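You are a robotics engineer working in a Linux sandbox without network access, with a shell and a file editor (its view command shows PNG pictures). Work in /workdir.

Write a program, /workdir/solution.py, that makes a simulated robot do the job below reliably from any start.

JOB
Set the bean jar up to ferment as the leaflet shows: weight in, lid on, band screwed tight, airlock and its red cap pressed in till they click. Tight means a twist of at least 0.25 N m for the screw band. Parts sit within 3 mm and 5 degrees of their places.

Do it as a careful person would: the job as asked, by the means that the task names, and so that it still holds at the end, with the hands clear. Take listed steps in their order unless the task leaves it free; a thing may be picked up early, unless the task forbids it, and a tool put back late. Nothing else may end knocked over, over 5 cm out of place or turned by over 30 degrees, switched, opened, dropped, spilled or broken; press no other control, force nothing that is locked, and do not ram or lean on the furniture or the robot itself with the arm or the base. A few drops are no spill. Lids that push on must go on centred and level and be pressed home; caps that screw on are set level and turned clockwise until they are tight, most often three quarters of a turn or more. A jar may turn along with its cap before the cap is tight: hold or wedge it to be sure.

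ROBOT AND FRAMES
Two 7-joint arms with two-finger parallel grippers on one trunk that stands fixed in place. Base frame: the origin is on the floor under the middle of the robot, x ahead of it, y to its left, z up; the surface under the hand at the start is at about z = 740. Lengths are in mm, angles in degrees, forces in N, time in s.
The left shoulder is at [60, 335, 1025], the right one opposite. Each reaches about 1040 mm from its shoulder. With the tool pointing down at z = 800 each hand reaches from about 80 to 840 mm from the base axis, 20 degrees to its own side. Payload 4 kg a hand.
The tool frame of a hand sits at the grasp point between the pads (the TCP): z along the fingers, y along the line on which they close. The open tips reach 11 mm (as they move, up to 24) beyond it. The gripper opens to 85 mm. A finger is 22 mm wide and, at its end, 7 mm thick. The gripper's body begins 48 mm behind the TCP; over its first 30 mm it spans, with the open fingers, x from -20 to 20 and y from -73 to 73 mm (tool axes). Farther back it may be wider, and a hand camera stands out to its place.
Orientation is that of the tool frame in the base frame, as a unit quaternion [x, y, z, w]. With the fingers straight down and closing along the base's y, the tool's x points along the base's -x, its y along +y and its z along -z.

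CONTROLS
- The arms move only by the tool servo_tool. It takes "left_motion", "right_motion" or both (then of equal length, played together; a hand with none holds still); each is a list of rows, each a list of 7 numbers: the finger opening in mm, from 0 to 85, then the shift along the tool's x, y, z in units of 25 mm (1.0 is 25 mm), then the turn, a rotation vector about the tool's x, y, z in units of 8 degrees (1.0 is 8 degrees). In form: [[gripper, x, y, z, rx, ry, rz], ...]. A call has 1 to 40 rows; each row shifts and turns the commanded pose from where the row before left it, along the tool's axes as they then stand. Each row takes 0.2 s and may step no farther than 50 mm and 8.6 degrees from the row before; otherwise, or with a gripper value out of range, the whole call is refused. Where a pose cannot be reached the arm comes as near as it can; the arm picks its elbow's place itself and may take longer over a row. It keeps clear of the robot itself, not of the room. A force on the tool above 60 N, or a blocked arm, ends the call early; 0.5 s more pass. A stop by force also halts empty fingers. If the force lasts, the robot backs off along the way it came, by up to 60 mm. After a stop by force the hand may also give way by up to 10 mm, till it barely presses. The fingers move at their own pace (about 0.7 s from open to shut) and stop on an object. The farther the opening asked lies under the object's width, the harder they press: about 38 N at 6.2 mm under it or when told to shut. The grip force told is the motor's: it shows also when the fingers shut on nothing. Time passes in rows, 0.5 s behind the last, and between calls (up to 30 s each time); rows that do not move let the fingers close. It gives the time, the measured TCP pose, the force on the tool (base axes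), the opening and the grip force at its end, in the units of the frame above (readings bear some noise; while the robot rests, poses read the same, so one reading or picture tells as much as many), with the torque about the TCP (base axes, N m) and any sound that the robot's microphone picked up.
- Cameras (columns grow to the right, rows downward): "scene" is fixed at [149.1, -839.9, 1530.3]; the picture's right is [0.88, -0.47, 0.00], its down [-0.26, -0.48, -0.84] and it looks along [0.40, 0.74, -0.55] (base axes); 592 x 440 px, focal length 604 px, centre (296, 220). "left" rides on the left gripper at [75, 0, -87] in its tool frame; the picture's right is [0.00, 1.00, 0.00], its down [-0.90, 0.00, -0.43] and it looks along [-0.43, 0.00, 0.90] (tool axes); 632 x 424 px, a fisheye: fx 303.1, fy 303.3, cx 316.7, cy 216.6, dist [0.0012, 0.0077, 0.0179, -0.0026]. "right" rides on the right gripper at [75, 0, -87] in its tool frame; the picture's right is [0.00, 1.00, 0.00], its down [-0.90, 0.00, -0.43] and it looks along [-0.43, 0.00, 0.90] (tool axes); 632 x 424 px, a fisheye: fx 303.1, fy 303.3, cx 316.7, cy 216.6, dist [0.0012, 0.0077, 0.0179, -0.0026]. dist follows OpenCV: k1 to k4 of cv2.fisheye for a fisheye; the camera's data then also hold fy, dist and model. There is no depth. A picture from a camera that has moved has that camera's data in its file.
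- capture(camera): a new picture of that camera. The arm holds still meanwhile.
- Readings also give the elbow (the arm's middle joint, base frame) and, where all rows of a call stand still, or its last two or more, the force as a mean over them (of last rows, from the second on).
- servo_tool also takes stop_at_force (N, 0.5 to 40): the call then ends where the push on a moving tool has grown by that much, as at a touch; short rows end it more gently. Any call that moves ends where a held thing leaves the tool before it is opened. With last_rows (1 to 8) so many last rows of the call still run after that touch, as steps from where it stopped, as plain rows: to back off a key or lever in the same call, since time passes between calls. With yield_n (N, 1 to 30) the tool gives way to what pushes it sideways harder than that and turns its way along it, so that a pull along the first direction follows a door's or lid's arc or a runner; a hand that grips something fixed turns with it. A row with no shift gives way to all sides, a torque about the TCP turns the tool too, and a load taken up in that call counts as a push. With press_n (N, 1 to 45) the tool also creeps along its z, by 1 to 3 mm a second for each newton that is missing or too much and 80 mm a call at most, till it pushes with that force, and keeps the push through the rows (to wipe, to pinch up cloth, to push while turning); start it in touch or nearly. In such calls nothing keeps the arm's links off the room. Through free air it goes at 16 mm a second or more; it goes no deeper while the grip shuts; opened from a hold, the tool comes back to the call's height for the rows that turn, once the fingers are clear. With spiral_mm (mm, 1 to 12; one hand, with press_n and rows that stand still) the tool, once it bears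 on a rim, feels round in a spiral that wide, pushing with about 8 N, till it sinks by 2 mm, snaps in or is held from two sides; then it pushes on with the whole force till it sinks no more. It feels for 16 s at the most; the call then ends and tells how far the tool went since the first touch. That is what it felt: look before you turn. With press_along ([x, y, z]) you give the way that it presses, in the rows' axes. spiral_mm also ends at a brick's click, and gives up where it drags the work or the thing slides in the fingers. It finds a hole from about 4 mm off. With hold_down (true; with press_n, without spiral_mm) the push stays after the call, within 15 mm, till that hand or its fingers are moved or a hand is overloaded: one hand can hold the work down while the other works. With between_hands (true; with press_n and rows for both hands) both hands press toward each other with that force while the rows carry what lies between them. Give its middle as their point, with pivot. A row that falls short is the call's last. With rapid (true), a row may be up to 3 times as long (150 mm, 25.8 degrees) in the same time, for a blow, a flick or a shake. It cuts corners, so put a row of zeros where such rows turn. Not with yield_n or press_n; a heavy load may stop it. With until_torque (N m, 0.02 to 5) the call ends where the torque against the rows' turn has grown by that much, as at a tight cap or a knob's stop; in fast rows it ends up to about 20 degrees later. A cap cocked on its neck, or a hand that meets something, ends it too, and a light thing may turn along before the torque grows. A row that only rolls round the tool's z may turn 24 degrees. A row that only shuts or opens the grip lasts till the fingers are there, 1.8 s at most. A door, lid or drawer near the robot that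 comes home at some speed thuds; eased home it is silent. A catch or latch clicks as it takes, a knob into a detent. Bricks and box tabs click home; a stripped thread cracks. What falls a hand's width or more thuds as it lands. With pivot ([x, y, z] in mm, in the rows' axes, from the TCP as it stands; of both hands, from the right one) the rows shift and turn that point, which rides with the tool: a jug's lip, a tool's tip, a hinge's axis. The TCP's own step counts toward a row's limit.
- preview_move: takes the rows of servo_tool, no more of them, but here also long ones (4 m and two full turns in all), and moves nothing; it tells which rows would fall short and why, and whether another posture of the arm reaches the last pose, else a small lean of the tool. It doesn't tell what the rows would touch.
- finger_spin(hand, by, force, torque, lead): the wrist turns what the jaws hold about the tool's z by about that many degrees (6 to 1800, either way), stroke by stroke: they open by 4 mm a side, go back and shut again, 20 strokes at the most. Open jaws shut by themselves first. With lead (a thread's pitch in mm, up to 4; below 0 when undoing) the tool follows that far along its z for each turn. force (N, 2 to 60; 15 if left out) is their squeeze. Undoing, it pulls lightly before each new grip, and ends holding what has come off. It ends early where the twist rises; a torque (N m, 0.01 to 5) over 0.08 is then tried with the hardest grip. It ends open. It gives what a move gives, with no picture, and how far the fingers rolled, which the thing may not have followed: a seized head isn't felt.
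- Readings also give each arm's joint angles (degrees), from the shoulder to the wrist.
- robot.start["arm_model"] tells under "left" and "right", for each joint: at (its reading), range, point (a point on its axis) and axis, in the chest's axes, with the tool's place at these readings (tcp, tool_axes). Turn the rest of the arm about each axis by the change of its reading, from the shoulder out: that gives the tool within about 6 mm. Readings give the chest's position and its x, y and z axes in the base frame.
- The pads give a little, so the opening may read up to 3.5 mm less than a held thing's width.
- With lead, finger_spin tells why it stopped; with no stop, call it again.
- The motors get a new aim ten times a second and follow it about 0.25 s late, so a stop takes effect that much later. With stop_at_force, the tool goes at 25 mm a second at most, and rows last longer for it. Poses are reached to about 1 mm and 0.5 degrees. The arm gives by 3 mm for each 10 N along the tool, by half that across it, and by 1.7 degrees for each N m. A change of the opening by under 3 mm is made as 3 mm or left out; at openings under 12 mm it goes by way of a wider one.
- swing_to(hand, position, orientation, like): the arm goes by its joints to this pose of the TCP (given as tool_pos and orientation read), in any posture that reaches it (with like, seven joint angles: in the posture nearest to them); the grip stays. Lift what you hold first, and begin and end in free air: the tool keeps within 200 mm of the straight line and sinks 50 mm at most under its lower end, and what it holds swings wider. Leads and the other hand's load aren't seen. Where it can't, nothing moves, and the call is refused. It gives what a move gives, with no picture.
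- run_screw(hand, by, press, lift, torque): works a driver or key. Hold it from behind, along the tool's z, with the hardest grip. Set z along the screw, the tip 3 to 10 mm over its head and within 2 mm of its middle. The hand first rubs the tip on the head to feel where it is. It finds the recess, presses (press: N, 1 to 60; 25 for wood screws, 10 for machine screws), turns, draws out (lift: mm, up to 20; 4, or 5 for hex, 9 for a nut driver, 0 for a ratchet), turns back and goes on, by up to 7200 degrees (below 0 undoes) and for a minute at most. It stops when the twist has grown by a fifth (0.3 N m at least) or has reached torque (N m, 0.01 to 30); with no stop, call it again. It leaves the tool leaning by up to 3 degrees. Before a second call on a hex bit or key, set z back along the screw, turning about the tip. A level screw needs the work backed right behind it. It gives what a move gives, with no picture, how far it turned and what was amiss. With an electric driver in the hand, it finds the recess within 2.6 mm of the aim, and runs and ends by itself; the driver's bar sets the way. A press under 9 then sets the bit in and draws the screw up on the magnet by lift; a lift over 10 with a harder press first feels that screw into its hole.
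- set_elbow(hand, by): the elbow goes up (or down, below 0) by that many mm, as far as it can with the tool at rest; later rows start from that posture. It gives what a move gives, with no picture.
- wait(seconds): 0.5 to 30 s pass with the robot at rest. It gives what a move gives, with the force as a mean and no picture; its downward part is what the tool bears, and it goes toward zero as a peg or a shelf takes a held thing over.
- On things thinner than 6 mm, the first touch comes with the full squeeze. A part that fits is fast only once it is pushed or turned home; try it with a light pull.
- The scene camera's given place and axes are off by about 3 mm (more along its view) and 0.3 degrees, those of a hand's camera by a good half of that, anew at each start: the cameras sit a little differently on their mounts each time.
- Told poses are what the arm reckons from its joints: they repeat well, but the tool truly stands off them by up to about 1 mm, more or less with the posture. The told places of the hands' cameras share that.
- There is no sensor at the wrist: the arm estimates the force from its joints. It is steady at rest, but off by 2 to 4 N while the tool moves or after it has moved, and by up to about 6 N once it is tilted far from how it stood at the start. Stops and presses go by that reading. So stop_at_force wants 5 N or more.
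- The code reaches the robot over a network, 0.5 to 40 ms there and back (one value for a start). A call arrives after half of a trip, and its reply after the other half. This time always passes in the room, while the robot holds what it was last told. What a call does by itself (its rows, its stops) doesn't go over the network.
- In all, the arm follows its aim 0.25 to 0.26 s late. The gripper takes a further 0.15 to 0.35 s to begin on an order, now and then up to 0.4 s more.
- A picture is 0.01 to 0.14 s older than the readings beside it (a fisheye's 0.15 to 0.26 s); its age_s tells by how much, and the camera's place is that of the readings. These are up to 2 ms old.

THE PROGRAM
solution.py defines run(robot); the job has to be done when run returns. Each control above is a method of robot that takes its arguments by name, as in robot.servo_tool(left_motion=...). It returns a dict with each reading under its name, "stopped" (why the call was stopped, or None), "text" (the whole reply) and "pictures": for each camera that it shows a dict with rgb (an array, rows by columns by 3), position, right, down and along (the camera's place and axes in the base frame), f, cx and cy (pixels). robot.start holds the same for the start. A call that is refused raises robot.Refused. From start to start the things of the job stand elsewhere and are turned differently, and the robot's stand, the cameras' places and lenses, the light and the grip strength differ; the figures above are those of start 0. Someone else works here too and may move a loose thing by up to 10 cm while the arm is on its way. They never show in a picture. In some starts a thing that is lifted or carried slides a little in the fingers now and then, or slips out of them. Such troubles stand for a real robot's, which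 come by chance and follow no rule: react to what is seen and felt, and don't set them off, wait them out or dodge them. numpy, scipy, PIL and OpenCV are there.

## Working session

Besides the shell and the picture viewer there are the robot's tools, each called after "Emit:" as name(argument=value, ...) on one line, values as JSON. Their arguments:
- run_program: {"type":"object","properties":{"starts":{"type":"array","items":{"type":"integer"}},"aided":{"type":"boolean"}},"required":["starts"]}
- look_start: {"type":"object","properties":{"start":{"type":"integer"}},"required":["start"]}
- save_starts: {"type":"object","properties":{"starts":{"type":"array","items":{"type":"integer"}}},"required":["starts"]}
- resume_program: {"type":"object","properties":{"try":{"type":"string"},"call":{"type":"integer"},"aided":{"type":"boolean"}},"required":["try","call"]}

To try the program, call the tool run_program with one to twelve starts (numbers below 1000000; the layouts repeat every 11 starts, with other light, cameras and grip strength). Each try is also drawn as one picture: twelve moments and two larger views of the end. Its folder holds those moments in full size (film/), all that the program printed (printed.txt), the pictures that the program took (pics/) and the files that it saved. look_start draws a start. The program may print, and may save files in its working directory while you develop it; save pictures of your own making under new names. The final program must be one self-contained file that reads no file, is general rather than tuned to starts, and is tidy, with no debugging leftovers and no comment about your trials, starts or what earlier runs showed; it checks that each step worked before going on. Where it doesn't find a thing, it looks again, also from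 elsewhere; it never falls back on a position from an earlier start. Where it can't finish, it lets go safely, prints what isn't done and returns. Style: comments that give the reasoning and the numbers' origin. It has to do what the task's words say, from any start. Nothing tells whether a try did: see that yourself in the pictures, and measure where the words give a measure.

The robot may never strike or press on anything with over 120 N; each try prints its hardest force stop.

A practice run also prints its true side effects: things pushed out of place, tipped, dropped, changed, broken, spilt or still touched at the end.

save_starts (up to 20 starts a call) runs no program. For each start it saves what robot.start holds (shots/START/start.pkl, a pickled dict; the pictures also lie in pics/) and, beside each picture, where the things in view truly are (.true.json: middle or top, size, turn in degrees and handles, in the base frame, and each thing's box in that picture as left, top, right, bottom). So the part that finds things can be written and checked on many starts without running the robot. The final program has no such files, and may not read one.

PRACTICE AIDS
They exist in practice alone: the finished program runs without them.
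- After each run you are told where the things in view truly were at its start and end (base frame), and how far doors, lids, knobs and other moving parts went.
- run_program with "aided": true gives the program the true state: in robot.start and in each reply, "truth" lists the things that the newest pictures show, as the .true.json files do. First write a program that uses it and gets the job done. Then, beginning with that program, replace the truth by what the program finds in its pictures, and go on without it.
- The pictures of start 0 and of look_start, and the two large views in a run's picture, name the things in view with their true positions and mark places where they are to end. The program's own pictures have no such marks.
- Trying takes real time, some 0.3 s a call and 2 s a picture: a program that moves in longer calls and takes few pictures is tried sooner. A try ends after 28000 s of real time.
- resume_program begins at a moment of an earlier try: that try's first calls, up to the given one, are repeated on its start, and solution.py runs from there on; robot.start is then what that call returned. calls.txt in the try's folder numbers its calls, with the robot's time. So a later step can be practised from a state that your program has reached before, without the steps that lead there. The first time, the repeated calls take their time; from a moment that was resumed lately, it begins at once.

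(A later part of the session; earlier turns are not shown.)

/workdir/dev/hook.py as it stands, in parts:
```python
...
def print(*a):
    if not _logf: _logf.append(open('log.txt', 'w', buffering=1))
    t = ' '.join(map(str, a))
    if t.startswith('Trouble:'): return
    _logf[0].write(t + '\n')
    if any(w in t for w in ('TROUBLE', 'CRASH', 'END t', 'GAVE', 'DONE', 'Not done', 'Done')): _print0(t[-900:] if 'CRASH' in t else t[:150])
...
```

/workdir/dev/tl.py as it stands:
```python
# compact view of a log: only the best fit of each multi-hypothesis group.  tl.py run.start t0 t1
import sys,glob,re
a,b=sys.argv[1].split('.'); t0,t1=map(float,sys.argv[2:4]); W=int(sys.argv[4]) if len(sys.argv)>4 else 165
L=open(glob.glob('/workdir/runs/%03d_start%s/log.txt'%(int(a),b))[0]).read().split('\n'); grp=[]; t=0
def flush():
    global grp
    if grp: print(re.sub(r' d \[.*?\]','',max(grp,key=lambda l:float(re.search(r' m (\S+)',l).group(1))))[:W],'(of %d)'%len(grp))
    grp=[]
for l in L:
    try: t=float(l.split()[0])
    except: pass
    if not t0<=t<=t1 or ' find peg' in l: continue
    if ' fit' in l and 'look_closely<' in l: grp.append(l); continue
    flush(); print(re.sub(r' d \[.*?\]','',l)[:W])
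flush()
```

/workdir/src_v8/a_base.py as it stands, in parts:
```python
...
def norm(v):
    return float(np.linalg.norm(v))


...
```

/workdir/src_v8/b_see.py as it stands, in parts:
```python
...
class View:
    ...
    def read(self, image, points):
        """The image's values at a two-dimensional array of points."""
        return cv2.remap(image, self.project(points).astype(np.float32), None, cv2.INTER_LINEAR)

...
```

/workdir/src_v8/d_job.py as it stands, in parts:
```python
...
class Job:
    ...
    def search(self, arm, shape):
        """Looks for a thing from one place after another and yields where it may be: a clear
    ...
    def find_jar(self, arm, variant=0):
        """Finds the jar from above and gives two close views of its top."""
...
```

```bash
cd /workdir && cat > dev/t32.py <<'E'
# every slip in the logs: where it happened, where the part was next fitted well
import glob,re,numpy as np,sys
rows=[]
for f in sorted(glob.glob('/workdir/runs/0*/log.txt')):
    run=f.split('/')[-2]
    if int(run[:3])<27 or int(run[:3]) in (45,46,47): continue
    L=open(f).read().split('\n')
    for i,l in enumerate(L):
        m=re.search(r'TROUBLE (\S+): the (.*) slipped',l)
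        if not m: continue
        nm=m.group(2); c=[x for x in L[i-1:i+3] if 'FAILED CALL' in x]
        if not c: continue
        pos=np.array(re.search(r'pos \[(.*?)\]',c[0]).group(1).split(),float); who=re.search(r'FAILED CALL . (\S+) (\S+)',c[0]).group(2)
        end=None; lost=False
        for x in L[i+1:]:
            if 'not made out anywhere' in x: lost=True
            q=re.search(r'fit\d+ (.{7}) (grasp<|check_seat)\S* v.*? s (\S+) m \S+ c \[(.*?)\].*tilt (\S+)',x)
            if q and q.group(1).strip()==nm[-7:].strip() and float(q.group(3))>0.4: end=np.array(q.group(4).split(),float); tilt=float(q.group(5)); break
        rows.append((nm,run,who,pos,end,tilt if end is not None else -1,lost))
for nm in ('weight','lid','screw band','airlock','red cap','jar'):
    R=sorted([r for r in rows if r[0]==nm],key=lambda r:r[3][2])
    print(nm,len(R))
    for r in R: print('  ',r[1][:12].ljust(12),r[2][:22].ljust(22),r[3].round().astype(int),'LOST' if r[4] is None else '%4.0f %s t%.0f%s'%(np.linalg.norm((r[4]-r[3])[:2]),(r[4]-r[3])[:2].round().astype(int),r[5],' (searched)'*r[6]))
E
python3 dev/t32.py
```

```text
weight 19
   038_start60  grasp<pick_up<stack    [501 260 831]   11 [  3 -11] t0
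   041_start76  grasp<pick_up<stack    [500 276 832]    4 [1 4] t0
   039_start65  look<pick_up<stack     [617  39 837]   11 [-8  8] t0
   062_start132 look<pick_up<stack     [619 216 839]    0 [0 0] t0
   062_start132 grasp<pick_up<stack    [620 216 841]    4 [ 4 -1] t1
   033_start45  grasp<pick_up<stack    [723  85 842]    3 [-1 -2] t1
   060_start105 grasp<pick_up<stack    [859  30 842]   19 [19 -2] t0
   028_start24  grasp<pick_up<stack    [769  90 843] LOST
   039_start62  grasp<pick_up<stack    [841 107 845]   29 [ 10 -27] t0
   062_start125 travel<hover<put_on    [752 254 891]    6 [2 5] t0
   030_start3   travel<put_on<stack    [372 -38 934] LOST
   043_start74  put_on<stack<manage    [469 -52 970]    2 [2 0] t1
   043_start82  put_on<stack<manage    [478 -40 970]    3 [ 2 -3] t1
   062_start131 travel<hover<put_on    [576  25 979]    3 [-3 -1] t0
   030_start2   travel<put_on<stack    [691  69 979] LOST
   030_start6   travel<put_on<stack    [455  -1 979] LOST
   043_start79  travel<hover<put_on    [596  32 980]   32 [  6 -31] t133
   035_start45  travel<hover<put_on    [618  48 980]   55 [53 13] t0
   041_start76  travel<hover<put_on    [576  25 980]    5 [-5 -3] t133
lid 13
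   030_start4   grasp<pick_up<stack    [582 177 839] LOST
   030_start5   travel<put_on<stack    [680 155 920] LOST
   027_start10  travel<put_on<stack    [720 143 920] LOST
   062_start131 travel<hover<put_on    [695 121 920]   24 [22  9] t0
   030_start0   travel<put_on<stack    [625 222 923] LOST
   030_start7   travel<put_on<stack    [595 149 926] LOST
   043_start80  travel<hover<put_on    [502  33 928]    3 [ 0 -3] t0
   043_start76  travel<hover<put_on    [431 -23 929]   85 [-69 -50] t0
   043_start88  put_on<stack<manage    [478 -38 967]    3 [ 2 -2] t0
   030_start1   put_on<stack<manage    [478 -41 968] LOST
   042_start85  travel<hover<put_on    [746 199 981]   19 [10 16] t0
   043_start79  travel<hover<put_on    [512 -13 981]   32 [ 15 -28] t179
   062_start133 travel<hover<put_on    [735 168 981]   13 [ 7 11] t180
screw band 5
   043_start84  travel<hover<put_on    [478  25 932]    4 [-2  4] t0
   043_start81  travel<hover<put_on    [422 -18 936]   32 [-24  21] t0
   030_start7   travel<put_on<stack    [423 -18 938] LOST
   043_start74  travel<hover<put_on    [412 -32 939] LOST
   030_start3   put_on<stack<manage    [428 -58 972] LOST
airlock 31
   039_start65  look<pick_up<stack     [ 712 -366  831]   12 [8 8] t90
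   061_start102 travel<travel<hover    [ 661 -360  863] LOST
   039_start62  travel<travel<hover    [ 650 -278  864]  440 [-268 -349] t89 (searched)
   041_start77  travel<travel<hover    [ 585 -239  888]   21 [20 -6] t90
   035_start45  travel<travel<hover    [ 581 -348  893]  283 [ 214 -185] t89
   039_start62  travel<travel<hover    [ 455 -472  893]   85 [ 40 -75] t90
   042_start93  travel<travel<hover    [ 593 -359  903]  198 [  -7 -198] t89
   027_start14  travel<travel<put_on   [ 584 -341  904] LOST
   035_start51  travel<travel<hover    [ 580 -318  911]  128 [  9 128] t89
   062_start127 travel<travel<hover    [ 560 -346  913]   88 [-45 -76] t89
   029_start18  travel<travel<put_on   [ 538 -340  937] LOST
   043_start82  swing<travel<hover     [ 535 -379  942]    5 [4 3] t89
   061_start102 swing<travel<hover     [ 544 -359  948] LOST
   062_start130 travel<travel<hover    [ 519 -350  949]  189 [-166  -91] t89
   035_start55  travel<travel<hover    [ 520 -350  950]   82 [ 61 -54] t89
   028_start21  travel<travel<put_on   [ 522 -350  950] LOST
   039_start70  travel<travel<hover    [ 520 -350  950]  106 [106  -1] t91
   028_start16  travel<travel<put_on   [ 519 -351  950] LOST
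   043_start76  travel<travel<hover    [ 520 -349  950]   43 [-43  -6] t89
   062_start131 travel<hover<put_on    [ 470 -297  951]   87 [-40 -76] t89
   060_start101 swing<travel<hover     [ 577 -371  957]  239 [ -72 -228] t89
   062_start131 swing<travel<hover     [ 619 -334  968]  275 [-263   79] t90
   030_start0   travel<put_on<stack    [474 -58 969] LOST
   030_start1   travel<put_on<stack    [474 -59 970] LOST
   062_start125 travel<hover<put_on    [ 472 -225  970]  109 [ 51 -97] t90
   060_start100 swing<travel<hover     [ 622 -338  971]   13 [ 7 11] t89
   043_start82  travel<hover<put_on    [ 471 -214  972]   58 [55 18] t89
   042_start88  swing<travel<hover     [ 625 -342  975]  151 [140  57] t90
   039_start68  swing<travel<hover     [ 625 -344  976]    8 [7 2] t89
   039_start62  swing<travel<hover     [ 600 -350  980]   29 [-29  -5] t89
   043_start84  put_on<stack<click_in  [ 474  -52 1054]   13 [ 5 12] t1
red cap 23
   028_start26  travel<put_down<pick_u [ 503 -250  819] LOST
   031_start3   travel<put_down<run    [ 454 -302  820] LOST
   031_start2   travel<put_down<pick_u [ 437 -170  822] LOST
   062_start125 travel<put_down<pick_u [ 705 -176  827]   42 [37 20] t0
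   031_start2   travel<put_down<pick_u [ 611 -296  828]   38 [-34  17] t179
   029_start28  grasp<pick_up<stack    [ 606 -228  828] LOST
   062_start125 grasp<pick_up<stack    [ 783 -141  829]   17 [16  4] t11
   062_start125 grasp<pick_up<stack    [ 785 -140  829]    5 [5 0] t13
   043_start88  grasp<pick_up<stack    [ 672 -178  829]    1 [0 0] t0
   060_start100 travel<hover<put_on    [ 740 -252  868]    2 [ 1 -1] t0
   060_start101 travel<hover<put_on    [ 601 -196  925]    1 [-1  0] t0
   039_start68  travel<hover<put_on    [ 708 -350  987]   24 [-24   4] t0
   043_start81  travel<hover<put_on    [423 -89 996]   26 [ -3 -25] t175
   030_start5   travel<put_on<stack    [ 405  -41 1018] LOST
   043_start80  travel<hover<put_on    [ 601 -197 1025]    1 [-1  1] t0
   033_start49  travel<put_on<stack    [ 737 -325 1033]   22 [22 -2] t0
   030_start2   travel<put_on<stack    [ 552 -150 1038] LOST
   062_start133 travel<hover<put_on    [ 605 -218 1039]   24 [23 -4] t0
   043_start88  travel<hover<put_on    [ 644 -178 1039]   28 [28 -1] t0
   040_start55  travel<hover<put_on    [ 615 -159 1040]   47 [ 26 -39] t0
   062_start131 travel<hover<put_on    [ 625 -214 1040] LOST
   043_start79  travel<hover<put_on    [ 651 -294 1040]   21 [ 14 -16] t0
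   043_start76  put_on<stack<click_in  [ 488  -44 1051]    1 [1 1] t0
jar 0
```

```bash
cd /workdir && python3 dev/tl.py 62.131 555 572 200 | head; echo ...; python3 dev/tl.py 62.131 785 803 200 | tail -6; echo ...; python3 dev/tl.py 62.131 1035 1050 200 | tail -5
```

```text
 557.4   fit144 red cap grasp<pick_up v[78] s 1.00 m 62 c [694.8 -266.8 755.6] tilt 0.2 
 561.2   fit145 red cap grasp<pick_up v[79] s 0.97 m 85 c [694.8 -266.9 755.1] tilt 0.2 
 565.2   fit146 red cap lies_straight<pick_up v[80] s 1.00 m 65 c [694.2 -268.2 810.0] tilt 0.4 
 565.2   fit147 red cap lies_straight<pick_up v[80] s 1.00 m 65 c [694.1 -268.2 809.9] tilt 1.1 
 565.2   fit148 red cap lies_straight<pick_up v[80] s 1.00 m 66 c [694.1 -268.2 810.0] tilt 1.2 
 565.2 #377 TROUBLE travel<hover: the red cap slipped out of the fingers
 570.1 #378 FAILED CALL r servo_tool travel<hover<put_on pos [625.2 -213.6 1039.7] w 0.0 | stopped in row 22 (right hand): the held thing left the tool | thud
...
 802.8   fit266 red cap look_closely<locate v[135, 136] s 0.58 m -7 c [939.9 -328.8 758.5] tilt 176.6  (of 25)
 802.8 #556 TROUBLE plan_grasp<grasp: the right hand cannot get at the red cap
...
1049.2   fit415 red cap look_closely<locate v[191, 192] s 0.49 m -21 c [940.1 -329.7 758.0] tilt 176.1  (of 25)
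1049.2 #736 TROUBLE plan_grasp<grasp: the right hand cannot get at the red cap
```

Emit:
run_program(starts=[134,135,136,137,138,139,140,141,142,143,144,145])

```text
start 134: the program ran to its end; ended at 541 s after 348 calls; force stops 0; side effects: none; picture: runs/063_start134/film.png
truly, at the start (base frame, mm): bean jar middle [729.0, -91.0, 807.0], turned -74.0 degrees; pickle weight middle [770.0, 90.0, 761.0], turned -16.0 degrees; vented lid middle [627.0, 19.0, 756.0], turned -161.0 degrees; screw band middle [669.0, 142.0, 757.0], turned 18.0 degrees; airlock middle [743.0, -195.0, 764.0], turned -109.0 degrees; airlock cap middle [708.0, -350.0, 755.0], turned 172.0 degrees; pale green peg board middle [730.0, -272.0, 754.0], turned -94.0 degrees
truly, at the end (base frame, mm): bean jar middle [729.0, -90.0, 807.0], turned -75.0 degrees; pickle weight middle [730.0, -90.0, 855.0], turned -16.0 degrees; vented lid middle [729.0, -90.0, 880.0], turned 159.0 degrees; screw band middle [729.0, -90.0, 871.0], turned -167.0 degrees; airlock middle [729.0, -90.0, 920.0], turned -110.0 degrees; airlock cap middle [729.0, -90.0, 964.0], turned 171.0 degrees; pale green peg board middle [730.0, -272.0, 754.0], turned -94.0 degrees; pale green board middle [746.0, 110.0, 744.0], turned -90.0 degrees
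Done: the jar is set up to ferment.
END t 541 calls 348 pics 74

start 135: the program ran to its end; ended at 567 s after 372 calls; force stops 0; side effects: none; picture: runs/063_start135/film.png
truly, at the start (base frame, mm): bean jar middle [675.0, -85.0, 807.0], turned -100.0 degrees; pickle weight middle [702.0, 56.0, 761.0], turned -118.0 degrees; vented lid middle [761.0, 174.0, 759.0], turned -16.0 degrees; screw band middle [581.0, 15.0, 755.0], turned -164.0 degrees; airlock middle [677.0, -331.0, 764.0], turned 150.0 degrees; airlock cap middle [600.0, -197.0, 755.0], turned 26.0 degrees; pale green peg board middle [647.0, -282.0, 754.0], turned -97.0 degrees; pale green board middle [697.0, 91.0, 744.0], turned -92.0 degrees
truly, at the end (base frame, mm): bean jar middle [674.0, -85.0, 807.0], turned -101.0 degrees; pickle weight middle [674.0, -86.0, 855.0], turned -125.0 degrees; vented lid middle [674.0, -86.0, 880.0], turned -29.0 degrees; screw band middle [674.0, -85.0, 871.0], turned -32.0 degrees; airlock middle [674.0, -86.0, 920.0], turned -142.0 degrees; airlock cap middle [674.0, -86.0, 964.0], turned 15.0 degrees; pale green peg board middle [647.0, -282.0, 754.0], turned -97.0 degrees; pale green board middle [697.0, 91.0, 744.0], turned -92.0 degrees
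 330.4 #198 TROUBLE swing<travel: the airlock slipped out of the fingers
Done: the jar is set up to ferment.
END t 567 calls 372 pics 79

start 136: the program ran to its end; ended at 544 s after 351 calls; force stops 0; side effects: none; picture: runs/063_start136/film.png
truly, at the start (base frame, mm): bean jar middle [661.0, -13.0, 807.0], turned -105.0 degrees; pickle weight middle [766.0, 251.0, 761.0], turned 171.0 degrees; vented lid middle [582.0, 176.0, 759.0], turned 99.0 degrees; screw band middle [727.0, 125.0, 757.0], turned 172.0 degrees; airlock middle [710.0, -279.0, 764.0], turned 137.0 degrees; airlock cap middle [793.0, -138.0, 752.0], turned -126.0 degrees; pale green board middle [680.0, 164.0, 744.0], turned -79.0 degrees
truly, at the end (base frame, mm): bean jar middle [661.0, -11.0, 807.0], turned -105.0 degrees; pickle weight middle [661.0, -12.0, 855.0], turned 162.0 degrees; vented lid middle [660.0, -11.0, 880.0], turned 95.0 degrees; screw band middle [661.0, -11.0, 871.0], turned -12.0 degrees; airlock middle [660.0, -11.0, 920.0], turned -110.0 degrees; airlock cap middle [660.0, -11.0, 964.0], turned -78.0 degrees; pale green peg board middle [676.0, -231.0, 754.0], turned -96.0 degrees; pale green board middle [680.0, 164.0, 744.0], turned -79.0 degrees
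Done: the jar is set up to ferment.
END t 544 calls 351 pics 72

start 137: the program ran to its end; ended at 647 s after 423 calls; force stops 0; side effects: none; picture: runs/063_start137/film.png
truly, at the start (base frame, mm): bean jar middle [710.0, -114.0, 807.0], turned -80.0 degrees; pickle weight middle [864.0, 28.0, 759.0], turned -165.0 degrees; vented lid middle [710.0, 179.0, 759.0], turned 178.0 degrees; screw band middle [682.0, 24.0, 757.0], turned -164.0 degrees; airlock middle [711.0, -376.0, 764.0], turned 42.0 degrees; airlock cap middle [781.0, -325.0, 755.0], turned 180.0 degrees; pale green board middle [746.0, 110.0, 744.0], turned -90.0 degrees; pale green peg board middle [742.0, -282.0, 754.0], turned -89.0 degrees
truly, at the end (base frame, mm): bean jar middle [709.0, -113.0, 807.0], turned -81.0 degrees; pickle weight middle [709.0, -113.0, 855.0], turned -129.0 degrees; vented lid middle [709.0, -112.0, 880.0], turned 165.0 degrees; screw band middle [709.0, -113.0, 871.0], turned 20.0 degrees; airlock middle [709.0, -112.0, 920.0], turned 125.0 degrees; airlock cap middle [709.0, -112.0, 964.0], turned 170.0 degrees; pale green peg board middle [742.0, -282.0, 754.0], turned -89.0 degrees; pale green board middle [746.0, 110.0, 744.0], turned -90.0 degrees
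 100.7 #70 TROUBLE look<pick_up: the weight slipped out of the fingers
 427.0 #261 TROUBLE travel<travel: the airlock slipped out of the fingers
Done: the jar is set up to ferment.
END t 647 calls 423 pics 90

start 138: the program ran to its end; ended at 497 s after 329 calls; force stops 0; side effects: none; picture: runs/063_start138/film.png
truly, at the start (base frame, mm): bean jar middle [660.0, -59.0, 807.0], turned -81.0 degrees; pickle weight middle [616.0, 89.0, 761.0], turned -116.0 degrees; vented lid middle [758.0, 255.0, 759.0], turned 121.0 degrees; screw band middle [604.0, 188.0, 757.0], turned -15.0 degrees; airlock middle [646.0, -342.0, 764.0], turned 5.0 degrees; airlock cap middle [607.0, -228.0, 755.0], turned 135.0 degrees; pale green board middle [689.0, 171.0, 744.0], turned -93.0 degrees; pale green peg board middle [696.0, -240.0, 754.0], turned -90.0 degrees
truly, at the end (base frame, mm): bean jar middle [662.0, -58.0, 807.0], turned -82.0 degrees; pickle weight middle [662.0, -58.0, 855.0], turned -118.0 degrees; vented lid middle [662.0, -58.0, 880.0], turned 110.0 degrees; screw band middle [662.0, -58.0, 871.0], turned 160.0 degrees; airlock middle [662.0, -58.0, 920.0], turned -100.0 degrees; airlock cap middle [662.0, -58.0, 964.0], turned 145.0 degrees; pale green peg board middle [696.0, -240.0, 754.0], turned -90.0 degrees; pale green board middle [689.0, 171.0, 744.0], turned -93.0 degrees
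Done: the jar is set up to ferment.
END t 497 calls 329 pics 67

start 139: the program ran to its end; ended at 570 s after 371 calls; force stops 0; side effects: none; picture: runs/063_start139/film.png
truly, at the start (base frame, mm): bean jar middle [711.0, 39.0, 807.0], turned -110.0 degrees; pickle weight middle [845.0, 107.0, 758.0], turned -99.0 degrees; vented lid middle [707.0, 261.0, 759.0], turned 72.0 degrees; screw band middle [655.0, 170.0, 757.0], turned -171.0 degrees; airlock middle [706.0, -253.0, 764.0], turned 56.0 degrees; airlock cap middle [625.0, -151.0, 753.0], turned -80.0 degrees; pale green peg board middle [746.0, -190.0, 754.0], turned -90.0 degrees
truly, at the end (base frame, mm): bean jar middle [711.0, 37.0, 807.0], turned -110.0 degrees; pickle weight middle [710.0, 37.0, 855.0], turned -177.0 degrees; vented lid middle [710.0, 38.0, 880.0], turned 58.0 degrees; screw band middle [711.0, 37.0, 871.0], turned 3.0 degrees; airlock middle [710.0, 38.0, 920.0], turned -110.0 degrees; airlock cap middle [710.0, 38.0, 964.0], turned -79.0 degrees; pale green board middle [727.0, 203.0, 744.0], turned -86.0 degrees; pale green peg board middle [746.0, -190.0, 754.0], turned -90.0 degrees
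 220.0 #154 TROUBLE grasp<pick_up: the screw band is no longer where it was
Done: the jar is set up to ferment.
END t 570 calls 371 pics 77

start 140: the program ran to its end; ended at 573 s after 369 calls; force stops 0; side effects: none; picture: runs/063_start140/film.png
truly, at the start (base frame, mm): bean jar middle [677.0, -80.0, 807.0], turned -83.0 degrees; pickle weight middle [707.0, 84.0, 761.0], turned 102.0 degrees; vented lid middle [785.0, 209.0, 759.0], turned 65.0 degrees; screw band middle [583.0, 75.0, 755.0], turned -46.0 degrees; airlock middle [651.0, -363.0, 764.0], turned -16.0 degrees; airlock cap middle [713.0, -303.0, 755.0], turned -138.0 degrees; pale green board middle [698.0, 146.0, 744.0], turned -91.0 degrees; pale green peg board middle [689.0, -265.0, 754.0], turned -96.0 degrees
truly, at the end (base frame, mm): bean jar middle [679.0, -77.0, 807.0], turned -82.0 degrees; pickle weight middle [679.0, -78.0, 855.0], turned 102.0 degrees; vented lid middle [679.0, -78.0, 880.0], turned 50.0 degrees; screw band middle [679.0, -77.0, 871.0], turned 96.0 degrees; airlock middle [679.0, -78.0, 920.0], turned -97.0 degrees; airlock cap middle [679.0, -78.0, 964.0], turned -138.0 degrees; pale green peg board middle [689.0, -265.0, 754.0], turned -96.0 degrees; pale green board middle [698.0, 146.0, 744.0], turned -91.0 degrees
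  98.1 #68 TROUBLE grasp<pick_up: the weight is no longer where it was
Done: the jar is set up to ferment.
END t 572 calls 369 pics 78

start 141: the program ran to its end; ended at 526 s after 348 calls; force stops 0; side effects: none; picture: runs/063_start141/film.png
truly, at the start (base frame, mm): bean jar middle [690.0, -15.0, 807.0], turned -83.0 degrees; pickle weight middle [704.0, 149.0, 761.0], turned -20.0 degrees; vented lid middle [732.0, 269.0, 759.0], turned 105.0 degrees; screw band middle [604.0, 129.0, 757.0], turned -35.0 degrees; airlock middle [575.0, -249.0, 764.0], turned 36.0 degrees; airlock cap middle [662.0, -168.0, 755.0], turned -97.0 degrees; pale green peg board middle [681.0, -252.0, 754.0], turned -97.0 degrees
truly, at the end (base frame, mm): bean jar middle [692.0, -14.0, 807.0], turned -83.0 degrees; pickle weight middle [691.0, -15.0, 855.0], turned -26.0 degrees; vented lid middle [692.0, -14.0, 880.0], turned 91.0 degrees; screw band middle [692.0, -14.0, 871.0], turned 141.0 degrees; airlock middle [692.0, -14.0, 920.0], turned -110.0 degrees; airlock cap middle [692.0, -14.0, 964.0], turned -117.0 degrees; pale green board middle [664.0, 195.0, 744.0], turned -78.0 degrees; pale green peg board middle [681.0, -252.0, 754.0], turned -97.0 degrees
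Done: the jar is set up to ferment.
END t 526 calls 348 pics 69

start 142: the program ran to its end; ended at 583 s after 390 calls; force stops 0; side effects: none; picture: runs/063_start142/film.png
truly, at the start (base frame, mm): bean jar middle [723.0, -169.0, 807.0], turned -66.0 degrees; pickle weight middle [623.0, 40.0, 758.0], turned 5.0 degrees; vented lid middle [740.0, 145.0, 759.0], turned -100.0 degrees; screw band middle [765.0, -12.0, 757.0], turned -171.0 degrees; airlock middle [716.0, -359.0, 764.0], turned 43.0 degrees; airlock cap middle [695.0, -267.0, 755.0], turned -155.0 degrees
truly, at the end (base frame, mm): bean jar middle [717.0, -166.0, 807.0], turned -65.0 degrees; pickle weight middle [717.0, -167.0, 855.0], turned 0.0 degrees; vented lid middle [717.0, -167.0, 880.0], turned -101.0 degrees; screw band middle [717.0, -166.0, 871.0], turned -69.0 degrees; airlock middle [717.0, -167.0, 921.0], turned -116.0 degrees; airlock cap middle [717.0, -167.0, 964.0], turned -170.0 degrees; pale green peg board middle [743.0, -339.0, 754.0], turned -89.0 degrees
 111.8 #82 TROUBLE grasp<pick_up: the weight slipped out of the fingers
 469.9 #305 TROUBLE grasp<pick_up: the red cap slipped out of the fingers
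Done: the jar is set up to ferment.
END t 583 calls 390 pics 84

start 143: the program ran to its end; ended at 553 s after 385 calls; force stops 0; side effects: none; picture: runs/063_start143/film.png
truly, at the start (base frame, mm): bean jar middle [660.0, -24.0, 807.0], turned -70.0 degrees; pickle weight middle [619.0, 216.0, 761.0], turned -174.0 degrees; vented lid middle [674.0, 282.0, 759.0], turned 83.0 degrees; screw band middle [584.0, 119.0, 755.0], turned -170.0 degrees; airlock middle [653.0, -143.0, 764.0], turned -107.0 degrees; airlock cap middle [732.0, -229.0, 755.0], turned -171.0 degrees; pale green board middle [698.0, 182.0, 744.0], turned -99.0 degrees
truly, at the end (base frame, mm): bean jar middle [660.0, -24.0, 807.0], turned -69.0 degrees; pickle weight middle [660.0, -25.0, 855.0], turned 176.0 degrees; vented lid middle [660.0, -24.0, 880.0], turned 63.0 degrees; screw band middle [660.0, -24.0, 871.0], turned -35.0 degrees; airlock middle [660.0, -24.0, 920.0], turned -101.0 degrees; airlock cap middle [660.0, -24.0, 964.0], turned 149.0 degrees; pale green peg board middle [685.0, -196.0, 754.0], turned -95.0 degrees; pale green board middle [698.0, 182.0, 744.0], turned -99.0 degrees
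Done: the jar is set up to ferment.
END t 553 calls 385 pics 69

start 144: the program ran to its end; ended at 546 s after 363 calls; force stops 1, the hardest at 60 N; side effects: none; picture: runs/063_start144/film.png
truly, at the start (base frame, mm): bean jar middle [657.0, -66.0, 807.0], turned -110.0 degrees; pickle weight middle [725.0, 83.0, 761.0], turned -40.0 degrees; vented lid middle [785.0, 191.0, 759.0], turned 16.0 degrees; screw band middle [577.0, 122.0, 757.0], turned 121.0 degrees; airlock middle [648.0, -342.0, 764.0], turned 165.0 degrees; airlock cap middle [740.0, -255.0, 755.0], turned 86.0 degrees; pale green peg board middle [654.0, -258.0, 754.0], turned -102.0 degrees
truly, at the end (base frame, mm): bean jar middle [657.0, -66.0, 807.0], turned -110.0 degrees; pickle weight middle [657.0, -67.0, 855.0], turned -40.0 degrees; vented lid middle [657.0, -66.0, 880.0], turned -2.0 degrees; screw band middle [657.0, -66.0, 871.0], turned -73.0 degrees; airlock middle [657.0, -66.0, 920.0], turned -99.0 degrees; airlock cap middle [657.0, -66.0, 964.0], turned 76.0 degrees; pale green peg board middle [654.0, -258.0, 754.0], turned -102.0 degrees; pale green board middle [689.0, 114.0, 744.0], turned -93.0 degrees
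Done: the jar is set up to ferment.
END t 546 calls 363 pics 71

start 145: the program ran to its end; ended at 538 s after 351 calls; force stops 0; side effects: none; picture: runs/063_start145/film.png
truly, at the start (base frame, mm): bean jar middle [729.0, -91.0, 807.0], turned -74.0 degrees; pickle weight middle [770.0, 90.0, 761.0], turned -16.0 degrees; vented lid middle [627.0, 19.0, 756.0], turned -161.0 degrees; screw band middle [669.0, 142.0, 757.0], turned 18.0 degrees; airlock middle [743.0, -195.0, 764.0], turned -109.0 degrees; airlock cap middle [708.0, -350.0, 755.0], turned 172.0 degrees; pale green peg board middle [730.0, -272.0, 754.0], turned -94.0 degrees; pale green board middle [746.0, 110.0, 744.0], turned -90.0 degrees
truly, at the end (base frame, mm): bean jar middle [728.0, -89.0, 807.0], turned -73.0 degrees; pickle weight middle [729.0, -89.0, 855.0], turned -10.0 degrees; vented lid middle [727.0, -88.0, 880.0], turned 161.0 degrees; screw band middle [728.0, -89.0, 871.0], turned -165.0 degrees; airlock middle [727.0, -88.0, 921.0], turned -107.0 degrees; airlock cap middle [728.0, -88.0, 964.0], turned 172.0 degrees; pale green peg board middle [730.0, -272.0, 754.0], turned -94.0 degrees; pale green board middle [746.0, 110.0, 744.0], turned -90.0 degrees
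Done: the jar is set up to ferment.
END t 538 calls 351 pics 72
```

```bash
cd /workdir; ls runs/062_start131 | grep -v "^v[0-9]"; for r in 060_start1011 063_start142 061_start1022 062_start131 063_start135 062_start124; do echo == $r; grep -h "finger_spin\|DESCENT screw\|ew band check_seat" runs/$r/log.txt | cut -c1-250; done
```

```text
calls.txt
film
film.png
fits.pkl
log.txt
pics
printed.txt
solution.py
== 060_start1011
 245.9   DESCENT screw band foot [0.7 0.2 900.5] -> [-0.4 -0.2 868.4]
 255.1   fit59 ew band check_seat<stack v[42, 43] s 0.79 m 165 c [480.1 -40.9 877.8] d [-0.4 -0.3 3.1] tilt 0.4 
 305.5 #185 l finger_spin tighten<manage pos [480.2 -40.6 888.6] F [-0.2 -0.9 0.3] w 75.2 J [23, 47, -36, 74, 28, 68, 86] | the twist at the wrist rose to the torque asked for |  532.0
 316.0   fit60 ew band check_seat<tighten v[44, 45] s 0.90 m 205 c [479.7 -40.6 872.1] d [-0.8 0.1 0.6] tilt 0.3 
== 063_start142
 278.6   DESCENT screw band foot [-0.7 0.0 898.9] -> [-0.7 -0.4 868.7]
 288.1   fit92 ew band check_seat<stack v[48, 49] s 0.70 m 151 c [478.2 -44.5 877.9] d [-0.1 -0.3 6.4] tilt 0.6 
 288.1   fit93 ew band check_seat<stack v[48, 49] s 0.74 m 155 c [478.2 -44.5 877.8] d [-0.1 -0.3 6.3] tilt 1.8 
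 288.1   fit94 ew band check_seat<stack v[48, 49] s 0.70 m 152 c [478.2 -44.5 878.0] d [-0.1 -0.3 2.0] tilt 0.5 
 288.1   fit95 ew band check_seat<stack v[48, 49] s 0.75 m 155 c [478.2 -44.5 877.9] d [-0.1 -0.3 1.9] tilt 1.7 
 338.6 #211 l finger_spin tighten<manage pos [478.3 -43.4 886.4] F [0.7 -0.9 0.5] w 75.1 J [24, 47, -35, 74, 28, 67, 87] | the twist at the wrist rose to the torque asked for |  531.0
 348.9   fit96 ew band check_seat<tighten v[50, 51] s 0.66 m 152 c [477.9 -44.2 872.3] d [-0.4 -0.1 0.8] tilt 0.2 
 348.9   fit97 ew band check_seat<tighten v[50, 51] s 0.65 m 149 c [477.8 -44.2 872.2] d [-0.5 -0.1 0.7] tilt 0.6 
 348.9   fit98 ew band check_seat<tighten v[50, 51] s 0.65 m 150 c [477.9 -44.3 872.4] d [-0.4 -0.1 -3.6] tilt 0.2 
 348.9   fit99 ew band check_seat<tighten v[50, 51] s 0.63 m 147 c [477.8 -44.2 872.4] d [-0.5 -0.1 -3.6] tilt 0.5 
== 061_start1022
 203.2   DESCENT screw band foot [-0.4 -1.2 900.3] -> [-0.2 -0.1 868.5]
 263.9 #157 l finger_spin tighten<manage pos [480.3 -39.5 887.1] F [-0.9 1.4 -0.2] w 75.2 J [25, 46, -31, 75, 24, 66, 92] | the twist at the wrist rose to the torque asked for |  532.0
== 062_start131
 251.2   DESCENT screw band foot [-0.9 0.7 900.6] -> [-0.6 0.7 868.7]
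 259.8   fit96 ew band check_seat<stack v[45, 46] s 0.78 m 159 c [478.6 -40.2 877.5] d [0.3 0.1 6.0] tilt 0.2 
 259.8   fit97 ew band check_seat<stack v[45, 46] s 0.80 m 163 c [478.6 -40.2 877.5] d [0.3 0.1 6.0] tilt 0.8 
 259.8   fit98 ew band check_seat<stack v[45, 46] s 0.78 m 158 c [478.6 -40.2 877.6] d [0.3 0.1 1.6] tilt 0.2 
 259.8   fit99 ew band check_seat<stack v[45, 46] s 0.79 m 158 c [478.6 -40.2 877.6] d [0.3 0.1 1.6] tilt 0.7 
 311.1 #197 l finger_spin tighten<manage pos [477.2 -40.7 887.1] F [0.8 0.5 0.5] w 75.2 J [26, 45, -30, 75, 23, 66, 92] | the twist at the wrist rose to the torque asked for |  532.0
 321.3   fit100 ew band check_seat<tighten v[47, 48] s 0.79 m 161 c [478.6 -40.5 872.1] d [0.3 -0.2 0.6] tilt 0.1 
 321.3   fit101 ew band check_seat<tighten v[47, 48] s 0.72 m 162 c [478.7 -40.5 872.2] d [0.4 -0.2 0.7] tilt 0.6 
 321.3   fit102 ew band check_seat<tighten v[47, 48] s 0.78 m 159 c [478.6 -40.5 872.3] d [0.3 -0.2 -3.7] tilt 0.1 
 321.3   fit103 ew band check_seat<tighten v[47, 48] s 0.74 m 157 c [478.7 -40.6 872.4] d [0.4 -0.3 -3.6] tilt 0.4 
== 063_start135
 211.1   DESCENT screw band foot [-0.5 -0.6 899.6] -> [0.2 0.3 868.2]
 220.7   fit46 ew band check_seat<stack v[35, 36] s 0.81 m 200 c [439.6 -78.4 877.4] d [0.3 0.6 5.9] tilt 0.3 
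 220.7   fit47 ew band check_seat<stack v[35, 36] s 0.81 m 202 c [439.6 -78.3 877.2] d [0.3 0.7 5.7] tilt 0.7 
 220.7   fit48 ew band check_seat<stack v[35, 36] s 0.81 m 201 c [439.7 -78.4 877.5] d [0.3 0.6 1.5] tilt 0.3 
 220.7   fit49 ew band check_seat<stack v[35, 36] s 0.82 m 200 c [439.7 -78.3 877.4] d [0.3 0.7 1.4] tilt 0.6 
 271.7 #157 l finger_spin tighten<manage pos [440.2 -78.3 889.6] F [0.7 1.9 0.4] w 74.5 J [30, 46, -32, 74, 25, 67, 84] | the twist at the wrist rose to the torque asked for |  542.0
 282.1   fit50 ew band check_seat<tighten v[37, 38] s 0.79 m 186 c [439.1 -78.3 871.7] d [-0.3 0.7 0.2] tilt 0.4 
 282.1   fit51 ew band check_seat<tighten v[37, 38] s 0.81 m 199 c [439.0 -78.2 871.4] d [-0.4 0.9 -0.1] tilt 1.4 
 282.1   fit52 ew band check_seat<tighten v[37, 38] s 0.78 m 191 c [439.2 -78.4 871.9] d [-0.2 0.6 -4.1] tilt 0.4 
 282.1   fit53 ew band check_seat<tighten v[37, 38] s 0.79 m 194 c [439.0 -78.2 871.6] d [-0.3 0.8 -4.4] tilt 1.2 
== 062_start124
 206.5   DESCENT screw band foot [0.5 0.2 899.7] -> [-0.3 0.2 866.3]
 214.8   fit46 ew band check_seat<stack v[35, 36] s 0.82 m 199 c [429.8 -61.7 878.4] d [-0.4 -0.4 6.9] tilt 0.2 
 214.8   fit47 ew band check_seat<stack v[35, 36] s 0.80 m 195 c [429.7 -61.7 878.4] d [-0.4 -0.5 6.9] tilt 0.5 
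 214.8   fit48 ew band check_seat<stack v[35, 36] s 0.83 m 203 c [429.8 -61.7 878.5] d [-0.4 -0.5 2.5] tilt 0.3 
 214.8   fit49 ew band check_seat<stack v[35, 36] s 0.80 m 194 c [429.8 -61.7 878.5] d [-0.4 -0.5 2.5] tilt 0.6 
 266.1 #158 l finger_spin tighten<manage pos [429.4 -61.5 887.6] F [0.2 -1.6 -1.4] w 74.3 J [28, 44, -34, 79, 25, 65, 83] | the twist at the wrist rose to the torque asked for |  541.0
 276.2   fit50 ew band check_seat<tighten v[37, 38] s 0.86 m 203 c [429.4 -61.4 872.2] d [-0.7 -0.2 0.7] tilt 0.3 
 276.2   fit51 ew band check_seat<tighten v[37, 38] s 0.87 m 213 c [429.3 -61.4 872.1] d [-0.8 -0.2 0.6] tilt 0.7 
 276.2   fit52 ew band check_seat<tighten v[37, 38] s 0.86 m 204 c [429.5 -61.5 872.4] d [-0.7 -0.2 -3.6] tilt 0.2 
 276.2   fit53 ew band check_seat<tighten v[37, 38] s 0.87 m 212 c [429.4 -61.5 872.2] d [-0.8 -0.2 -3.8] tilt 0.6 
```

```bash
cd /workdir && python3 - <<'E'
import glob,re,collections
G=collections.defaultdict(list)
for f in sorted(glob.glob('runs/0*/log.txt')):
    run=f.split('/')[1]
    if int(run[:3])<33: continue
    s=int(run.split('start')[1]); t=open(f).read()
    m=re.search(r'jar +sight_jar<find_jar.*? c \[(\S+) (\S+)',t)
    if not m: continue
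    key=(round(float(m.group(1))/6)*6,round(float(m.group(2))/6)*6)
    for l in t.split('\n'):
        if ' finger_spin ' in l: G[key].append('%s:%s@%s'%(run[1:3]+'.'+str(s),l.split('|')[-1].strip()[-22:],re.search(r'pos \[\S+ \S+ (\S+)\]',l).group(1)))
for k,v in sorted(G.items()): print(k,' '.join(v))
E
```

```text
(654, -66) 33.45:532.0@887.3 35.45:531.0@888.3 35.56:532.0@887.9 39.67:531.0@886.7 41.78:531.0@887.9 60.1002:532.0@887.4 60.1090:532.0@887.9 63.144:532.0@887.3
(660, -66) 35.34:532.0@887.6 42.89:532.0@888.2 46.1:531.0@887.8 47.1:538.0@888.7 47.12:532.0@888.4 62.133:532.0@886.7
(660, -60) 33.50:532.0@887.5 39.61:532.0@887.5 39.72:532.0@887.3 41.83:532.0@887.6 42.94:531.0@887.6 46.6:532.0@888.2 47.17:532.0@888.6 60.1084:532.0@888.4 62.116:531.0@888.8 62.127:531.0@887.7 63.138:532.0@886.6
(660, -24) 33.44:532.0@887.2 35.55:532.0@887.8 37.55:531.0@889.0 39.66:532.0@888.0 40.55:532.0@886.9 41.77:532.0@887.6 42.88:532.0@886.3 43.88:531.0@886.8 46.0:532.0@887.1 47.0:532.0@888.0 60.1023:532.0@886.9 60.1045:532.0@888.4 62.132:532.0@886.7 63.143:532.0@887.9
(660, -12) 33.48:532.0@888.0 37.59:532.0@886.3 38.59:532.0@887.7 39.70:542.0@887.6 41.81:532.0@887.9 42.92:532.0@887.5 43.81:532.0@887.6 46.4:532.0@887.5 47.4:532.0@888.3 60.1016:532.0@888.3 62.125:531.0@887.0 63.136:532.0@888.1
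(672, -84) 39.69:542.0@886.9 41.80:542.0@888.4 42.91:542.0@887.0 62.124:541.0@887.6 63.135:542.0@889.6
(678, -84) 33.47:542.0@888.3 35.58:541.0@888.4 43.80:542.0@887.0 46.3:531.0@887.3 47.14:542.0@886.1 60.1015:542.0@887.5
(678, -78) 33.41:541.0@887.4 35.52:531.0@889.7 39.63:531.0@887.5 41.74:532.0@888.0 42.85:532.0@890.2 42.96:541.0@889.0 47.8:532.0@887.5 62.129:532.0@887.7 63.140:532.0@886.6
(690, -18) 42.86:532.0@886.6 46.9:532.0@889.3 63.141:531.0@887.2
(690, -12) 33.42:532.0@888.2 35.53:532.0@888.4 39.64:531.0@888.5 41.75:532.0@887.1 47.20:532.0@886.9 62.130:532.0@889.1
(708, -114) 33.49:531.0@889.3 38.60:532.0@888.0 39.71:532.0@888.0 41.82:532.0@888.3 42.93:542.0@888.8 43.82:542.0@887.2 46.5:542.0@887.0 47.5:542.0@886.8 60.1050:532.0@887.0 62.126:532.0@886.6 63.137:532.0@887.9
(708, 36) 35.51:532.0@887.0 43.84:532.0@888.2 47.18:532.0@885.8 63.139:532.0@887.7
(708, 42) 41.84:532.0@887.2 42.95:532.0@888.1 60.1008:532.0@886.1 62.128:532.0@886.8
(714, 36) 39.62:532.0@887.3 40.62:531.0@885.9
(714, 42) 33.40:532.0@885.8 41.73:532.0@886.5 46.7:532.0@887.8
(720, -168) 33.43:532.0@886.2 47.21:532.0@887.5
(726, -168) 35.54:532.0@887.6 39.65:532.0@888.1 41.76:570.0@888.8 42.87:570.0@887.4 43.76:532.0@885.6 46.10:532.0@888.6 60.1011:532.0@888.6 62.131:532.0@887.1 63.142:531.0@886.4
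(726, -90) 35.57:532.0@886.3 37.57:532.0@886.6 40.57:532.0@887.4 47.13:532.0@889.6 60.1091:532.0@889.4 60.112:538.0@886.4 62.123:532.0@889.4 63.145:532.0@887.7
(732, -90) 35.35:532.0@887.9 35.46:532.0@887.7 39.68:900.0@894.2 39.68:900.0@886.1 39.68:31.0@893.5 40.68:532.0@887.5 41.79:531.0@887.7 42.90:538.0@887.7 43.79:531.0@886.6 46.2:532.0@887.5 63.134:538.0@887.9
```

```bash
cd /workdir && ls && cat mk.sh && wc -l src/*.py && diff -r src src_v8 && echo same && ls runs | tail -40
```

```text
b.sh
dev
final_v6.py
final_v7.py
final_v8.py
last.sh
lg.sh
mk.sh
mont.py
pics
runs
shots
solution.py
src
src_v1
src_v2
src_v3
src_v4
src_v5
src_v6
src_v7
src_v8
start0
view
#!/bin/bash
cd /workdir; cat src/a_base.py src/b_see.py src/c_arm.py src/d_job.py "$@" > solution.py; python3 -c "import solution"; rm -rf __pycache__
  233 src/a_base.py
  399 src/b_see.py
  288 src/c_arm.py
  799 src/d_job.py
 1719 total
same
060_start1015
060_start1016
060_start1023
060_start1045
060_start1050
060_start1084
060_start1090
060_start1091
060_start112
061_start1016
061_start1017
061_start1018
061_start1019
061_start1020
061_start1021
061_start1022
062_start116
062_start123
062_start124
062_start125
062_start126
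062_start127
062_start128
062_start129
062_start130
062_start131
062_start132
062_start133
063_start134
063_start135
063_start136
063_start137
063_start138
063_start139
063_start140
063_start141
063_start142
063_start143
063_start144
063_start145
```

```bash
cd /workdir && grep -n "def tighten" -A75 src/d_job.py
```

```text
685:    def tighten(self):
686-        """Sets the band on and screws it down, while the right hand keeps the jar from turning."""
687-        arm = self.left
688-        self.stack(BAND)
689-        if not self.right.holds(JAR):
690-            self.hold_jar()
691-        position = vec(*self.jar[:2], SEATS[BAND].entered + 5 + tip_reach(GRIPS[BAND].width))
692-        self.travel(arm, position + 40 * UP, OVER_JAR)
693-        arm.fingers(76)
694-        if arm.move(position, step=5, touch=TOUCH + 3):
695-            raise Trouble("the fingers met something on their way to the band")
696-        # The thread's pitch is 4 mm, and 900 degrees are more than it has. 0.45 N m at the
697-        # wrist leaves a margin over the 0.25 asked for.
698-        reply = arm.call("finger_spin", hand=arm.side, by=900, force=30, torque=0.45, lead=4)
699-        self.screwed = True
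700-        arm.take_over()
701-        arm.fingers(85)
702-        self.back_off(arm)
703-        if "torque asked" not in str(reply["stopped"]):
704-            raise Trouble("the band has not come tight")
705-        self.check_seat(arm, BAND, fastened=True)
706-
707-    def click_in(self, shape):
708-        """Puts a push fit on the jar. If it has not clicked by then, the finger tips press
709-        on its top with up to 51 N: the 45 N of the stiffest fit, plus what the reading errs by."""
710-        arm = self.right
711-        self.stack(shape)
712-        if not arm.clicked:
713-            # The tips stand on the airlock's rim, or near the middle of the cap.
714-            opening = 22 if shape is AIRLOCK else 14
715-            position = vec(*self.jar[:2], SEATS[shape].entered + shape.height + tip_reach(opening))
716-            self.travel(arm, position + 25 * UP, tool_frame(0))
717-            arm.fingers(opening)
718-            if not arm.move(position - 14 * UP, step=2, touch=TOUCH) and not arm.clicked:
719-                raise Trouble(f"the finger tips missed the {shape.name}")
720-            self.press(arm, 51, 14)
721-            self.back_off(arm)
722-            self.check_seat(arm, shape, fastened=True)
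723-
724-    # ------------------------------------------------------------ when something goes wrong
725-
726-    def back_off(self, arm):
727-        """Draws the hand out of wherever it is, and opens it fully if it is empty."""
728-        if not arm.load and arm.opening == 0:
729-            arm.fingers(arm.measured()[2] + 16)
730-        if arm.level:
731-            arm.shift(45 * UP if arm.load else -70 * arm.rotation[:, 2] * FLAT)
732-        else:
733-            arm.move(arm.within_reach(arm.position + 60 * UP, arm.rotation), step=10)
734-        if not arm.load:
735-            arm.fingers(85)
736-
737-    def recover(self):
738-        """After a step has failed: gets the hands clear and takes stock."""
739-        for arm in self.arms:
740-            arm.take_over()
741-            if arm.lost:
742-                (shape, place), arm.lost = arm.lost, None
743-                if shape is JAR:
744-                    self.jar, self.jar_in_doubt = JAR.resting(place, TABLE).centre, True
745-                elif norm((place - self.jar) * FLAT) < 40:
746-                    self.mounted.add(shape)
747-                else:
748-                    self.places[shape] = shape.resting(place, BOARD)
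749-            if arm.holds(JAR):
750-                if foot_of(JAR, arm.holding())[2] > TABLE + 3 or angle(arm.rotation[:, 2], LEVEL[:, 2]) > 3:
751-                    self.release_jar()
752-            elif clearance(arm.boxes(), arm.position, arm.rotation, self.obstacles(arm)) < 20 or arm.position[2] < 800:
753-                self.back_off(arm)
754-            elif not arm.load:
755-                arm.fingers(85)
756-        if self.jar_in_doubt:
757-            self.free_hands()
758-            self.park(self.left)
759-            self.find_jar(self.right)
760-            self.park(self.right)
```

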